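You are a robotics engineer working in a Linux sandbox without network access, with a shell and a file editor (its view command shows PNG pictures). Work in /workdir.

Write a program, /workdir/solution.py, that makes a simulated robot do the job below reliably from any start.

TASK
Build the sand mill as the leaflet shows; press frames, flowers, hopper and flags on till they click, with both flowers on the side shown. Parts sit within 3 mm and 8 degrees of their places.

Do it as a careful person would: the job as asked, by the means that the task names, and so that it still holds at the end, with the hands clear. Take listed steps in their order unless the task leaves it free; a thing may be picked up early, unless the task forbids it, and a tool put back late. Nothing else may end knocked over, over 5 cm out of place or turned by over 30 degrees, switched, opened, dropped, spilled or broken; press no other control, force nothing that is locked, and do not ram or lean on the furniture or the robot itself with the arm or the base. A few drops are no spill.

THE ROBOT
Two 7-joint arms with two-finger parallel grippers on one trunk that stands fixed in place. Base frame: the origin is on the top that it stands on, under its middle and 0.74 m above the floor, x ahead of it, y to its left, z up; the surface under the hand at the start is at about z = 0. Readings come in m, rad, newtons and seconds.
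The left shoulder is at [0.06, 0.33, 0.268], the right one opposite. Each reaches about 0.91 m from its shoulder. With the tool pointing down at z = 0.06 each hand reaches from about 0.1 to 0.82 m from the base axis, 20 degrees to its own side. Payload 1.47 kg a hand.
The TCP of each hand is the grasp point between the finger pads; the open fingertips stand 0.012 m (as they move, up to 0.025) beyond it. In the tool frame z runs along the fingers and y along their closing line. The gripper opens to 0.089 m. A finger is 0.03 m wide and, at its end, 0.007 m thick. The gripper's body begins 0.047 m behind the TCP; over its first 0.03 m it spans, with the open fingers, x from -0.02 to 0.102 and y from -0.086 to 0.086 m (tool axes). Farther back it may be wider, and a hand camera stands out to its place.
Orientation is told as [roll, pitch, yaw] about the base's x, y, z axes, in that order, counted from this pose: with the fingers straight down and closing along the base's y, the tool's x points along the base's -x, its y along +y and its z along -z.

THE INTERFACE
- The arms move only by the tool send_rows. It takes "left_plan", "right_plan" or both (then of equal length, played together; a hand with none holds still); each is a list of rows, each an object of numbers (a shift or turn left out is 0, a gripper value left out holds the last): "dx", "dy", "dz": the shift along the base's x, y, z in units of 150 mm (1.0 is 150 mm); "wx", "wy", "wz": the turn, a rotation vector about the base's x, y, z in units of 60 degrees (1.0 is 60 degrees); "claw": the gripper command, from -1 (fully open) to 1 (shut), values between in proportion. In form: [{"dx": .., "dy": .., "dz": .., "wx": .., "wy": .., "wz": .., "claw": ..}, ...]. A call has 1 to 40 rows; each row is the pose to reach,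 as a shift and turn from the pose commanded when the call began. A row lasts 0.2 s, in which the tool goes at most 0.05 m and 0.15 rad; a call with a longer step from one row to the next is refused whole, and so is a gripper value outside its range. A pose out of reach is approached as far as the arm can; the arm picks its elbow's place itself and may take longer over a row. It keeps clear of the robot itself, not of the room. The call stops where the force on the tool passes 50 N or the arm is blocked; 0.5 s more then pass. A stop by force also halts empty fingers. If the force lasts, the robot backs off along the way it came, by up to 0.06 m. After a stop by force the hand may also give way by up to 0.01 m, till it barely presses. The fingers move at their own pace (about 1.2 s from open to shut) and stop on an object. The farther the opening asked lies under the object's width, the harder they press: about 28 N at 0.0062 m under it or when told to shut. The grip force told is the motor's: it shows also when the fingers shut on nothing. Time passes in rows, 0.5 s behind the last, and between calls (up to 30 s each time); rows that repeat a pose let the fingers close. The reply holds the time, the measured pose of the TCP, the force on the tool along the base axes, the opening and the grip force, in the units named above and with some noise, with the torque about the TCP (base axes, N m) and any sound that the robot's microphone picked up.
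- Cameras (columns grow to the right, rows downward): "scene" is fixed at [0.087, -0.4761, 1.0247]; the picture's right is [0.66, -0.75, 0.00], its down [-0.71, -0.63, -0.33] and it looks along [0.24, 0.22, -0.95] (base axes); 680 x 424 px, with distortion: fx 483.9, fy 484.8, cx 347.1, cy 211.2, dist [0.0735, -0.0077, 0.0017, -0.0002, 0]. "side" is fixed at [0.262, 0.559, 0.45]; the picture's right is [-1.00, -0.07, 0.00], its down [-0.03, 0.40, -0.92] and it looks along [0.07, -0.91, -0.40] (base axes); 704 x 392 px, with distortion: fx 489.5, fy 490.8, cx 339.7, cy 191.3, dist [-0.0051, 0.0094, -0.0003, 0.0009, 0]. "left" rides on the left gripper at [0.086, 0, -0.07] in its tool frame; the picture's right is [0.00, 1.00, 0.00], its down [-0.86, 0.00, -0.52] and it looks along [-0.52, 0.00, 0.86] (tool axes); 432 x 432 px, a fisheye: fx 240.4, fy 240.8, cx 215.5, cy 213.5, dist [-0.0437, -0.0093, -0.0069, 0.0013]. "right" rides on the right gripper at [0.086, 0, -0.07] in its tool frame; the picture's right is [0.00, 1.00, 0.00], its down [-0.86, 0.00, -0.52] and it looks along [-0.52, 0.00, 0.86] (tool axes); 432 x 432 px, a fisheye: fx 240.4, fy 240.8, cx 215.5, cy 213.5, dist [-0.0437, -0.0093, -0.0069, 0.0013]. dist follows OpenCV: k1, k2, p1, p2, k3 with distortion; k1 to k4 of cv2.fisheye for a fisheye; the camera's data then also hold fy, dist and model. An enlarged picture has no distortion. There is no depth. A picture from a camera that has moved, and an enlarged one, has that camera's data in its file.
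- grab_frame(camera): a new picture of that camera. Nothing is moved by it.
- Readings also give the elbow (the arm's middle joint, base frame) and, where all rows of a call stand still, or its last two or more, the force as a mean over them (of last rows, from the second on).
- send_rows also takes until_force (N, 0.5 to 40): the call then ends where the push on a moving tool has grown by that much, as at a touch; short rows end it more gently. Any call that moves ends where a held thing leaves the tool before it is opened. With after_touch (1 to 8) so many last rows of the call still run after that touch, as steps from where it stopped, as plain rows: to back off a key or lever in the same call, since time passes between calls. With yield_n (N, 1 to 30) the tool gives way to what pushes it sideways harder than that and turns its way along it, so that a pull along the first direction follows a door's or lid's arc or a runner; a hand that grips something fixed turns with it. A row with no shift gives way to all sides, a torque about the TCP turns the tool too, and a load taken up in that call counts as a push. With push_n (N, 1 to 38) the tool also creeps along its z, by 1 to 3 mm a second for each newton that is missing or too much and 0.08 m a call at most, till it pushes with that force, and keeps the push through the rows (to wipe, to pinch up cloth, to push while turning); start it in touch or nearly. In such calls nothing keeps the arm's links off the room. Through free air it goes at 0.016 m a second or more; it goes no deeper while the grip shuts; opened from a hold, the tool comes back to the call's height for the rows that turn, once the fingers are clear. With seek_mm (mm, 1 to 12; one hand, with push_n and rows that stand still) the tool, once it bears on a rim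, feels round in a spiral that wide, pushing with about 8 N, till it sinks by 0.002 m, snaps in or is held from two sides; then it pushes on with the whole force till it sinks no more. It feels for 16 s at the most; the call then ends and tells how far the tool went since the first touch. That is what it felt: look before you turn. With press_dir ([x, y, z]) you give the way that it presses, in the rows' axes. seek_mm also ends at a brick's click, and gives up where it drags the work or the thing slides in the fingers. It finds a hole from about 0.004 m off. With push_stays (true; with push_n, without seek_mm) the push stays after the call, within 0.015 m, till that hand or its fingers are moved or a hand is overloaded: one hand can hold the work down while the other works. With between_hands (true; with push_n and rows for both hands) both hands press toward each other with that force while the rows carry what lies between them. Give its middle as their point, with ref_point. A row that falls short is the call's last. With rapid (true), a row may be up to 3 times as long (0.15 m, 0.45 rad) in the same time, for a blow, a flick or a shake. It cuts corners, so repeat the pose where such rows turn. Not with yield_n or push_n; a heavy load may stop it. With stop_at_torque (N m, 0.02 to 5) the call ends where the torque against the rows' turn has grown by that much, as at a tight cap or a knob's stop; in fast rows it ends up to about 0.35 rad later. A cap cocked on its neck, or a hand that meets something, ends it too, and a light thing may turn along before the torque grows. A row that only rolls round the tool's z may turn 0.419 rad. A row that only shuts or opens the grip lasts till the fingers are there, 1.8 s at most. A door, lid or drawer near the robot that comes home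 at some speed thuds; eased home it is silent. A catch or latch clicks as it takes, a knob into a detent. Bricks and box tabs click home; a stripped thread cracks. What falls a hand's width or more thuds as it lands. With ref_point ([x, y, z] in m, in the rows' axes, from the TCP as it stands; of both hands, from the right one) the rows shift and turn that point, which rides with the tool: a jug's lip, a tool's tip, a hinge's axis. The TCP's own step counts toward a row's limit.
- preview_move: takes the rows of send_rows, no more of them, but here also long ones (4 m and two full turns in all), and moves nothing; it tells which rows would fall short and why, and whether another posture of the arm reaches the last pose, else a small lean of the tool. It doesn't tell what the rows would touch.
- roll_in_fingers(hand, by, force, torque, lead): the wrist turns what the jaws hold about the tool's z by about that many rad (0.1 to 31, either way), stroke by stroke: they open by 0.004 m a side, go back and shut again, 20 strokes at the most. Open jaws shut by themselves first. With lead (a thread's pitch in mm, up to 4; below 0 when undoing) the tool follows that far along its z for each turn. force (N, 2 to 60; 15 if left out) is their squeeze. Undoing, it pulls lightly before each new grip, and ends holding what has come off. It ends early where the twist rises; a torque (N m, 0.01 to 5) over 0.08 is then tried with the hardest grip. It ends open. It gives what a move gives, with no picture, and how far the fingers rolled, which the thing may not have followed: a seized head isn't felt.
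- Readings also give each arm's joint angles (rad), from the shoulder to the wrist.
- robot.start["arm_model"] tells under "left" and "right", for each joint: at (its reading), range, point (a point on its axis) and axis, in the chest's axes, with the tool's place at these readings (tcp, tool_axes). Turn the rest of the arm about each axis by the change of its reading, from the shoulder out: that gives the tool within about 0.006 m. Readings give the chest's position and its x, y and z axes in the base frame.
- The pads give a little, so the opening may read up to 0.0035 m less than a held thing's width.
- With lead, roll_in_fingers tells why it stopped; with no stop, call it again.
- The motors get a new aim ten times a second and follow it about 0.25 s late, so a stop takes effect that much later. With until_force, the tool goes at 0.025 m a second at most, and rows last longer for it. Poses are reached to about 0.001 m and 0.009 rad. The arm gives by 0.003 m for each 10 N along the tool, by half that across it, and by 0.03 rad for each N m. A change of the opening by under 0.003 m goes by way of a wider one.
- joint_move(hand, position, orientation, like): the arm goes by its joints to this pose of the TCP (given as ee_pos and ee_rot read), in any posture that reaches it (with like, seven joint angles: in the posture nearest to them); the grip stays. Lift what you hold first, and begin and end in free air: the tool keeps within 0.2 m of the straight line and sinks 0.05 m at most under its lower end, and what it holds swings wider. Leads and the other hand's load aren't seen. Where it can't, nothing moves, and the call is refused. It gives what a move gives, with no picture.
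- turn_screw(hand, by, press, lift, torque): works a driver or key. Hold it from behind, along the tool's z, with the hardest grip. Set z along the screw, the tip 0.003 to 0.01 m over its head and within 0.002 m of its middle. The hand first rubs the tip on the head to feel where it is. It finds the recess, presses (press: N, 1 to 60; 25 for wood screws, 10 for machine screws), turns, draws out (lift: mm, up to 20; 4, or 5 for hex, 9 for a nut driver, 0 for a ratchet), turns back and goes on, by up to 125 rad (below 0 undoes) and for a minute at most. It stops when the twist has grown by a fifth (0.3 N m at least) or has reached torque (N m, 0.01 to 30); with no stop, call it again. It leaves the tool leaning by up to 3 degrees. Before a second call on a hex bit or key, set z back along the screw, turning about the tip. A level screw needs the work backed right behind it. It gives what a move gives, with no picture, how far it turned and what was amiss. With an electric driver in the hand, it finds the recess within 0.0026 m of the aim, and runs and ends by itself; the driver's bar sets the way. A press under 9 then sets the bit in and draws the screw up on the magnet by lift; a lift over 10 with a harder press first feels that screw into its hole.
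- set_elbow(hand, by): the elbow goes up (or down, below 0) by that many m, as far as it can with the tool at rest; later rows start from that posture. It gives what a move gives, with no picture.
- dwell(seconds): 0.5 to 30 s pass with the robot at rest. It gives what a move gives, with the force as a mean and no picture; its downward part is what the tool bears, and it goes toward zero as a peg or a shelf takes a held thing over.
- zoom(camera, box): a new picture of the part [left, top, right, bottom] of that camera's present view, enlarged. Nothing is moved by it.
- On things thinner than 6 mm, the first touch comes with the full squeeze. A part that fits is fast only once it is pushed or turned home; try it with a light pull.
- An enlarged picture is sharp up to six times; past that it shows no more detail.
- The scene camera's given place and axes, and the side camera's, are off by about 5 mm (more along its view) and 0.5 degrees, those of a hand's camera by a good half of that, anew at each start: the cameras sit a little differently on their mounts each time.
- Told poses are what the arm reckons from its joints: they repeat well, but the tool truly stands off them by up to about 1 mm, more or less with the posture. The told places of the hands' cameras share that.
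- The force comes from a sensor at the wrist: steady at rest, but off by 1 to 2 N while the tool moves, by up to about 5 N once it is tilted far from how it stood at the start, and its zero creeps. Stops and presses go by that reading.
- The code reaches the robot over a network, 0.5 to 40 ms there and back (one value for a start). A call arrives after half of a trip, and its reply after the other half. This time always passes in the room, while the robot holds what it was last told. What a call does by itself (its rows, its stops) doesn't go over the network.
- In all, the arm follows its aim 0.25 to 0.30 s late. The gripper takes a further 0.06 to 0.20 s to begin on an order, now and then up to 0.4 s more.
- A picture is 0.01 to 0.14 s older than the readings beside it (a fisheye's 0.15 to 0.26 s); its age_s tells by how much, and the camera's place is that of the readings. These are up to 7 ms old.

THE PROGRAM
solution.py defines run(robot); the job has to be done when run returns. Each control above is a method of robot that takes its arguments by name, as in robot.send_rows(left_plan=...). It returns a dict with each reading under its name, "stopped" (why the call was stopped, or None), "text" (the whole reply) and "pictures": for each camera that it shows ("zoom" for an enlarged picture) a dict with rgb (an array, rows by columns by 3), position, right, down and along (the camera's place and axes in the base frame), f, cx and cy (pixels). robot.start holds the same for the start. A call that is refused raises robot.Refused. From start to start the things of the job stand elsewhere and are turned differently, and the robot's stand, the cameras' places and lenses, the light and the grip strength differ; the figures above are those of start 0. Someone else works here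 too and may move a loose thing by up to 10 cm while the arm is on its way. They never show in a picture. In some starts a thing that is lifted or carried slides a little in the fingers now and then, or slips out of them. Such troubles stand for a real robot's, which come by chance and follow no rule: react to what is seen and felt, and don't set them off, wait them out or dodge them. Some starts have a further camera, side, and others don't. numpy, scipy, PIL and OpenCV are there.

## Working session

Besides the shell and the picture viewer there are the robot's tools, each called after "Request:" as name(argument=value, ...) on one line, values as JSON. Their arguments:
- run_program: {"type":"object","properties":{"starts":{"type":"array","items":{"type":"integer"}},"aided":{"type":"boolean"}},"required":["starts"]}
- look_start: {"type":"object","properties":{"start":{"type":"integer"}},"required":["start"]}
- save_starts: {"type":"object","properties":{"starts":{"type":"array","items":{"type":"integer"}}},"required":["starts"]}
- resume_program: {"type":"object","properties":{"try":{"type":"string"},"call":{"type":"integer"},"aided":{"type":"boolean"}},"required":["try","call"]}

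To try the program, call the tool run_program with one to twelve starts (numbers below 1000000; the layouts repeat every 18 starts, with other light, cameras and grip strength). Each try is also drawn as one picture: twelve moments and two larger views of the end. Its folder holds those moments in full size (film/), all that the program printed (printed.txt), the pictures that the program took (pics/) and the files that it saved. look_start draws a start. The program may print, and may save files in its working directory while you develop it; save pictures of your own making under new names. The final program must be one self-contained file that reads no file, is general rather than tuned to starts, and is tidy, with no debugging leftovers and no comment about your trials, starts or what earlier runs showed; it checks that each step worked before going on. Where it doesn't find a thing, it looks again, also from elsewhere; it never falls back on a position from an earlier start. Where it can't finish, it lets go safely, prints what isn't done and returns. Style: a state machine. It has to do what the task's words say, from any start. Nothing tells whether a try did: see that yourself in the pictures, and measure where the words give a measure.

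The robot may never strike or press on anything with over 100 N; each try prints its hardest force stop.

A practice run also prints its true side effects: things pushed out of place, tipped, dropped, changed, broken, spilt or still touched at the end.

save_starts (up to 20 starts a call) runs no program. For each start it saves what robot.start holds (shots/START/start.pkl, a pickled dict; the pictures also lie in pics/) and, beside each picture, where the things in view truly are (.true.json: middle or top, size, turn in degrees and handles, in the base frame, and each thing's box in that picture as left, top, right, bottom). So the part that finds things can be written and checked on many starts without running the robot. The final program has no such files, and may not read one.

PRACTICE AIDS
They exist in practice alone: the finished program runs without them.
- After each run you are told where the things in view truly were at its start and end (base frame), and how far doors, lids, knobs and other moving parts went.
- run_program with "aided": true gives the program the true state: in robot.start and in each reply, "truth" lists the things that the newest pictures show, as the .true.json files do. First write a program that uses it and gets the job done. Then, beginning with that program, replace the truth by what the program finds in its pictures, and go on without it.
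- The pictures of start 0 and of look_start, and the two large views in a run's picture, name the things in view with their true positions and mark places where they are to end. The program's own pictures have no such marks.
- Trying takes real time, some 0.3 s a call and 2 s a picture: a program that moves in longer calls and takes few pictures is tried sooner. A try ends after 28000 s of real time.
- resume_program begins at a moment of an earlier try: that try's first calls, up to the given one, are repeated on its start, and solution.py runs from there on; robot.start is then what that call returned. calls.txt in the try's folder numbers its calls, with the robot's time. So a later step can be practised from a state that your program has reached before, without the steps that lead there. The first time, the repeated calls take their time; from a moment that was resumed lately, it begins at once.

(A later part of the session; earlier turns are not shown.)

View /workdir/m0.png

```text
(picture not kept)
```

```bash
cd /workdir && ls && ls src x && wc -l src/*.py
```

```text
a.png
a.txt
b.png
b.txt
lg.py
m0.png
m1.png
m2.png
mont.py
o.sh
o2.sh
out.txt
p.prof
pics
runs
shots
solution.py
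src
start0
t0.py
t1.py
x
src:
a_geom.py
b_mesh.py
c_parts.py
d_view.py
e_arm.py
f_hand.py
g_find.py
h_world.py
i_move.py

x:
armmodel.py
cal0.pkl
col.py
core0.py
dev.py
e1.py
e10.py
e2.py
e3.py
e4.py
e5.py
e6.py
e7.py
e8.py
e9.py
g1.py
g2.py
g3.py
g4.py
geo.py
lib.py
man.py
mk.sh
models0.py
ov.py
p8.py
sub.py
sv.py
t10.py
t11.py
t12.py
t4.py
t5.py
t6.py
t7.py
t8.py
t9.py
tr.py
vis0.py
w0.pkl
w1.pkl
w10.pkl
w12.pkl
w13.pkl
w14.pkl
w15.pkl
w2.pkl
w3.pkl
w5.pkl
w7.pkl
w8.pkl
  100 src/a_geom.py
   93 src/b_mesh.py
  152 src/c_parts.py
  245 src/d_view.py
  186 src/e_arm.py
  158 src/f_hand.py
  207 src/g_find.py
   52 src/h_world.py
  110 src/i_move.py
 1303 total
```

```bash
cd /workdir && cat src/a_geom.py src/b_mesh.py src/c_parts.py
```

```text
import copy
import itertools
import math
import re
from dataclasses import dataclass, field

import cv2
import numpy as np
from scipy import ndimage
from scipy.sparse.csgraph import dijkstra
from scipy.spatial import ConvexHull, Delaunay, cKDTree
from scipy.spatial.transform import Rotation

# ---------------------------------------------------------------------------
# Poses: 4 x 4 matrices, metres and radians
# ---------------------------------------------------------------------------

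MM = 0.001
DEG = math.pi / 180
EX, EY, EZ = np.eye(3)
TOOL_DOWN = np.diag([-1.0, 1.0, -1.0, 1.0])
RANDOM = np.random.default_rng(0)


def norm(v):
    return float(np.linalg.norm(v))


def unit(v):
    v = np.asarray(v, float)
    return v / (np.linalg.norm(v, axis=-1, keepdims=True) + 1e-15)


def pose(place=(0, 0, 0), axes=None):
    T = np.eye(4)
    T[:3, 3] = place
    if axes is not None:
        T[:3, :3] = axes
    return T


def shift(x=0.0, y=0.0, z=0.0):
    return pose((x, y, z))


def turn(vector, about=(0, 0, 0)):
    """The turn by a rotation vector about a point."""
    R = cv2.Rodrigues(np.asarray(vector, float))[0]
    return pose(about - R @ about, R)


def inv(T):
    return pose(-T[:3, :3].T @ T[:3, 3], T[:3, :3].T)


def apply(T, points):
    return np.asarray(points) @ T[:3, :3].T + T[:3, 3]


def rotvec(T):
    return Rotation.from_matrix(T[..., :3, :3]).as_rotvec()


def gap(A, B):
    """Shift and rotation vector that lead from pose A to pose B."""
    return B[:3, 3] - A[:3, 3], rotvec(B[:3, :3] @ A[:3, :3].T)


def moved(T, by=(0, 0, 0), vector=(0, 0, 0)):
    """T shifted, and turned about its own origin, in the outer axes."""
    return pose(T[:3, 3] + by, turn(vector)[:3, :3] @ T[:3, :3])


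def line(A, B, step, angle):
    """Even steps from pose A (left out) to pose B."""
    by, vector = gap(A, B)
    n = max(1, math.ceil(max(norm(by) / step, norm(vector) / angle)))
    return [moved(A, by * i / n, vector * i / n) for i in range(1, n + 1)]


def swing(a, b):
    """The shortest rotation vector that takes direction a to direction b."""
    axis = np.cross(a, b)
    if norm(axis) < 1e-9:
        axis = 1e-9 * unit(np.cross(a, EX if abs(a[0]) < 0.9 else EY))
    return unit(axis) * math.atan2(norm(axis), np.dot(a, b))


def lattice(*axes):
    return np.stack(np.meshgrid(*axes, indexing="ij"), -1)


def heading(v):
    return math.atan2(v[1], v[0])


def wrap(angle):
    return (angle + math.pi) % (2 * math.pi) - math.pi


# ---------------------------------------------------------------------------
# Meshes: triangles that hide things, and edges that pictures are matched to
# ---------------------------------------------------------------------------

@dataclass
class Mesh:
    triangles: np.ndarray   # n x 3 corners
    edges: np.ndarray       # n x (two ends, the normals of the two faces)

    def __add__(self, other):
        return Mesh(np.concatenate([self.triangles, other.triangles]),
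                    np.concatenate([self.edges, other.edges]))

    def at(self, T):
        ends, normals = apply(T, self.edges[:, :2]), self.edges[:, 2:] @ T[:3, :3].T
        return Mesh(apply(T, self.triangles), np.concatenate([ends, normals], 1))

    def copies(self, xs, ys=(0,)):
        return sum((self.at(shift(x, y)) for x in xs for y in ys), NOTHING)


NOTHING = Mesh(np.zeros((0, 3, 3)), np.zeros((0, 4, 3)))


def circle(r, n=24):
    a = np.arange(n) * 2 * math.pi / n
    return r * np.c_[np.cos(a), np.sin(a)]


def oblong(x, y, r=0.0):
    """Outline with half sides x and y and corners of radius r."""
    arcs = np.linspace(0, math.pi / 2, 6) if r else [0]
    return np.array([[sx * (x - r) + r * math.cos(a + k * math.pi / 2),
                      sy * (y - r) + r * math.sin(a + k * math.pi / 2)]
                     for k, (sx, sy) in enumerate([(1, 1), (-1, 1), (-1, -1), (1, -1)]) for a in arcs])


def mirrored(half):
    return np.array(list(half) + [(-x, y) for x, y in reversed(half)], float)


def loft(levels):
    """The solid through outlines (counter-clockwise), each given with its height."""
    rings = np.array([np.c_[outline, np.full(len(outline), z)] for outline, z in levels])
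    ahead = np.roll(rings, -1, 1)
    faces = unit(np.cross(ahead[1:] - rings[:-1], rings[1:] - ahead[:-1]))
    flat = np.broadcast_to(EZ, rings[:1].shape)
    around = np.stack([rings, ahead, np.concatenate([-flat, faces]), np.concatenate([faces, flat])], 2)
    along = np.stack([rings[:-1], rings[1:], np.roll(faces, 1, 1), faces], 2)
    triangles = [np.stack([rings[:-1], ahead[:-1], ahead[1:]], 2).reshape(-1, 3, 3),
                 np.stack([rings[:-1], ahead[1:], rings[1:]], 2).reshape(-1, 3, 3)]
    for ring, order in ((rings[0], -1), (rings[-1], 1)):
        outline = ring[:, :2].astype(np.float32)
        triangles += [t[None, ::order] for t in ring[Delaunay(outline).simplices]
                      if cv2.pointPolygonTest(outline, tuple(t.mean(0)[:2]), False) > 0]
    return Mesh(np.concatenate(triangles), np.concatenate([around.reshape(-1, 4, 3), along.reshape(-1, 4, 3)]))


def prism(outline, low, high):
    return loft([(outline, low), (outline, high)])


def lathe(*profile, n=20):
    return loft([(circle(r, n), z) for r, z in profile])


def slab(outline, half):
    """A plate that stands in the xz plane."""
    return prism(np.asarray(outline, float), -half, half).at(turn(EX * 90 * DEG))


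def hole(outline, z, facing=1):
    """The rim of a hole in a level face."""
    ring = np.c_[outline, np.full(len(outline), z)]
    normal = np.broadcast_to(facing * EZ, ring.shape)
    return Mesh(NOTHING.triangles, np.stack([ring, np.roll(ring, -1, 0), normal, 0 * normal], 1))


def hidden(points, eye, triangles, slack=0.6 * MM):
    """Which of the points lie behind a triangle as seen from the eye."""
    a, b, c = np.moveaxis(triangles - eye, 1, 0)
    sides = np.stack([np.cross(b, a), np.cross(c, b), np.cross(a, c)])
    volume = (sides[0] * c).sum(1)
    sides, volume = sides[:, volume > 1e-13].astype(np.float32), volume[volume > 1e-13].astype(np.float32)
    rays = points - eye
    rays = (rays - slack * unit(rays)).astype(np.float32)
    out = np.zeros(len(points), bool)
    for i in range(0, len(points), 256):
        u, v, w = (rays[i:i + 256] @ side.T for side in sides)
        out[i:i + 256] = ((np.minimum(np.minimum(u, v), w) >= 0) & (u + v + w > volume)).any(1)
    return out


# ---------------------------------------------------------------------------
# The kit's parts, drawn in millimetres. Each part's origin is where it seats.
# ---------------------------------------------------------------------------

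def in_metres(mesh):
    return Mesh(mesh.triangles * MM, mesh.edges * np.array([MM, MM, 1, 1])[:, None])


def base_mesh():
    wall = [(1.1, 0), (0, 10.5), (0.45, 11.55), (1.5, 12), (2.55, 11.55), (3, 10.5), (3.3, 5.5), (3.9, 4.4), (5, 4)]
    tray = loft([(oblong(80 - d, 57.5 - d, 12 - d), z) for d, z in wall])
    slot = prism(oblong(9, 30), 4, 16) + hole(oblong(4.45, 20.45), 16)
    socket = prism(circle(9), 4, 28) + hole(circle(4.3), 28)
    return tray + slot.copies((-30, 30)) + socket.copies((-62, 62), (40,))


def frame_mesh(tenon, notch, top):
    outline = mirrored([(tenon, -10), (tenon, 0), (27.8, 0), (23.8, notch), (27.8, top),
                        (12, top), (3.8, notch + 11.5), (3.8, notch)])
    peg = lathe((2.95, top), (2.95, top + 5.6), (1.8, top + 7.2), n=12)
    return slab(outline, 3.85) + peg.copies((-21, 21))


def wheel_mesh(r):
    discs = prism(circle(r, 32), -19, -17) + prism(circle(r, 32), 17, 19)
    paddles = Mesh(prism(circle(r - 2, 8), -17, 17).triangles, NOTHING.edges)
    short_end = lathe((2, -36), (3, -34.5), (3, -25), (6.5, -25), (6.5, -19), n=16)
    long_end = lathe((6.5, 19), (6.5, 25), (3, 25), (3, 45.5), (2, 47), n=16)
    return discs + paddles + short_end + long_end


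def plate_mesh(collar, bore, opening, opening_x):
    mesh = prism(oblong(50, 29), 0, 12) + prism(circle(collar), 12, 16)
    for z, collar_z, facing in ((12, 16, 1), (0, 0, -1)):
        mesh += hole(circle(bore), collar_z, facing) + hole(opening, z, facing).copies((-opening_x, opening_x))
        mesh += hole(circle(3.65, 12), z, facing).copies((-30, 30), (-21, 21))
    return mesh


def flower_mesh():
    petal = np.linspace(-90 * DEG, 90 * DEG, 9)[:-1]
    outline = np.array([[12.75 * math.cos(b) + 7.3 * math.cos(a + b), 12.75 * math.sin(b) + 7.3 * math.sin(a + b)]
                        for b in np.arange(6) * 60 * DEG for a in petal])
    return prism(circle(7.4), 0, 9) + prism(outline, 9, 14) + prism(circle(9), 14, 15) + hole(circle(6), 15)


def hopper_mesh():
    return lathe((6.8, 0), (7.8, 1.5), (7.8, 9), (13.4, 9), (29.1, 31.2), (29.1, 47), (26.6, 47),
                 (26.6, 35.2), (20.5, 35.2), (4.5, 9), n=32)


def sieve_mesh():
    return prism(circle(25, 32), 0, 3.5) + lathe((6.5, 3.5), (6.5, 26), (5.1, 28), n=16)


def flag_mesh():
    pole = lathe((2, -9), (3, -7.5), (3, 0), (5.6, 0), (5.6, 3), (3.4, 3), (3.4, 72), n=16)
    return pole + slab([(2, 48.5), (25, 58.5), (2, 68.5)], 0.7).at(turn(EZ * 90 * DEG))


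def spade_mesh():
    blade = slab(mirrored([(7.8, 58.8), (14.5, 64), (14.5, 87.5), (6, 98)]), 1.9)
    return lathe((2.8, 0), (3.8, 1.5), (3.8, 58.8), n=16) + blade


def rake_mesh():
    head = prism(oblong(15.9, 1.9), 59.7, 70.2) + prism(oblong(1.8, 1.9), 70.2, 88).copies(np.linspace(-14, 14, 4))
    return lathe((2.8, 0), (3.8, 1.5), (3.8, 59.7), n=16) + head


def spread(points, size):
    """Indices of the points thinned to one for each cube of that size."""
    return np.unique(np.round(points / size).astype(int), axis=0, return_index=True)[1]


class Kind:
    """One kind of part: its colour and shape, how many turns about z leave it alike (0: any)
    and which of its directions may point down when it lies or stands still."""

    def __init__(self, name, colour, mesh, folds, rests, count=1):
        self.name, self.colour, self.folds, self.count = name, colour, folds, count
        self.mesh = in_metres(mesh)
        edges = self.mesh.edges
        pieces = np.maximum(1, np.round(np.linalg.norm(edges[:, 1] - edges[:, 0], axis=1) / (1.8 * MM))).astype(int)
        share = np.concatenate([(np.arange(n) + 0.5) / n for n in pieces])[:, None]
        edges = np.repeat(edges, pieces, 0)
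        self.edge_points = edges[:, 0] * (1 - share) + edges[:, 1] * share
        self.edge_ways = np.concatenate([unit(edges[:, 1:2] - edges[:, :1]), edges[:, 2:]], 1)
        skin = []
        for corners in self.mesh.triangles:
            n = math.ceil(np.linalg.norm(corners - np.roll(corners, 1, 0), axis=1).max() / (2 * MM))
            i, j = np.triu_indices(n + 1)
            skin.append(np.c_[i, j - i, n - j] / n @ corners)
        skin = np.concatenate([self.mesh.triangles.reshape(-1, 3)] + skin)
        self.skin = skin[spread(skin, 3 * MM)]
        self.middle = (skin.min(0) + skin.max(0)) / 2
        self.radius = float(np.linalg.norm(skin - self.middle, axis=1).max())
        hull = ConvexHull(self.mesh.triangles.reshape(-1, 3))
        self.corners = hull.points[hull.vertices]
        self.twins = np.array([turn(EZ * a) for a in np.linspace(0, 2 * math.pi, folds or 24, endpoint=False)])
        self.rests = [turn(swing(unit(down), -EZ)) for down in rests]

    def nearest_twin(self, T, like):
        """Of the poses that look the same as T, the one turned most like another."""
        between = T[:3, :3].T @ like[:3, :3]
        angle = math.atan2(between[1, 0] - between[0, 1], between[0, 0] + between[1, 1])
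        if self.folds:
            angle = round(angle * self.folds / (2 * math.pi)) * 2 * math.pi / self.folds
        return T @ turn(EZ * angle)

    def miss(self, T, goal):
        """By how far and by what angle a pose is off the goal."""
        by, vector = gap(T, self.nearest_twin(goal, T))
        return norm(by), norm(vector)


BASE = Kind("base", "green", base_mesh(), 1, [-EZ])
TALL_FRAME = Kind("blue frame", "blue", frame_mesh(19.8, 36.6, 79.8), 2, [EY, -EZ], count=2)
SHORT_FRAME = Kind("teal frame", "teal", frame_mesh(10.8, 27.8, 61.8), 2, [EY, -EZ], count=2)
BIG_WHEEL = Kind("yellow wheel", "yellow", wheel_mesh(32), 0, [EY, (0, 1, -1.8), (0, 1, 1.1)])
SMALL_WHEEL = Kind("orange wheel", "orange", wheel_mesh(24), 0, [EY, (0, 1, -1.3), (0, 1, 0.8)])
FLOOR = Kind("floor", "white", plate_mesh(16, 13, oblong(4.5, 11.5), 30), 2, [-EZ, EZ, EY])
ROOF = Kind("roof", "purple", plate_mesh(12, 8.6, circle(3.5, 12), 42), 2, [-EZ, EZ, EY])
FLOWER = Kind("flower", "pink", flower_mesh(), 6, [-EZ, EZ, (0, 1, -1.3)], count=2)
HOPPER = Kind("hopper", "red", hopper_mesh(), 0, [-EZ, EZ, (0, 1, -0.72)])
SIEVE = Kind("sieve", "white", sieve_mesh(), 0, [-EZ, (0, 1, 0.82)])
FLAG = Kind("flag", "yellow", flag_mesh(), 1, [(1, 0.12, 0.03), (-1, 0.12, 0.03)], count=2)
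SPADE = Kind("spade", "red", spade_mesh(), 2, [EY, -EZ])
RAKE = Kind("rake", "blue", rake_mesh(), 2, [EY, -EZ])
RACK = Kind("rack", "wood", prism(oblong(36, 98), 0, 16), 2, [-EZ])
STAND = Kind("stand", "wood", prism(oblong(95, 52) - (45, 0), 0, 22) + prism(oblong(24, 24) + (60, 139), 0, 14), 1, [-EZ])
KIT = [BASE, ROOF, FLOOR, BIG_WHEEL, SMALL_WHEEL, HOPPER, TALL_FRAME, SHORT_FRAME, SIEVE, FLOWER, SPADE, RAKE, FLAG]


@dataclass(eq=False)
class Part:
    kind: Kind
    pose: np.ndarray

    @property
    def piece(self):
        return self.kind, self.pose

    @property
    def skin(self):
        return apply(self.pose, self.kind.skin)

    @property
    def middle(self):
        return apply(self.pose, self.kind.middle)
```

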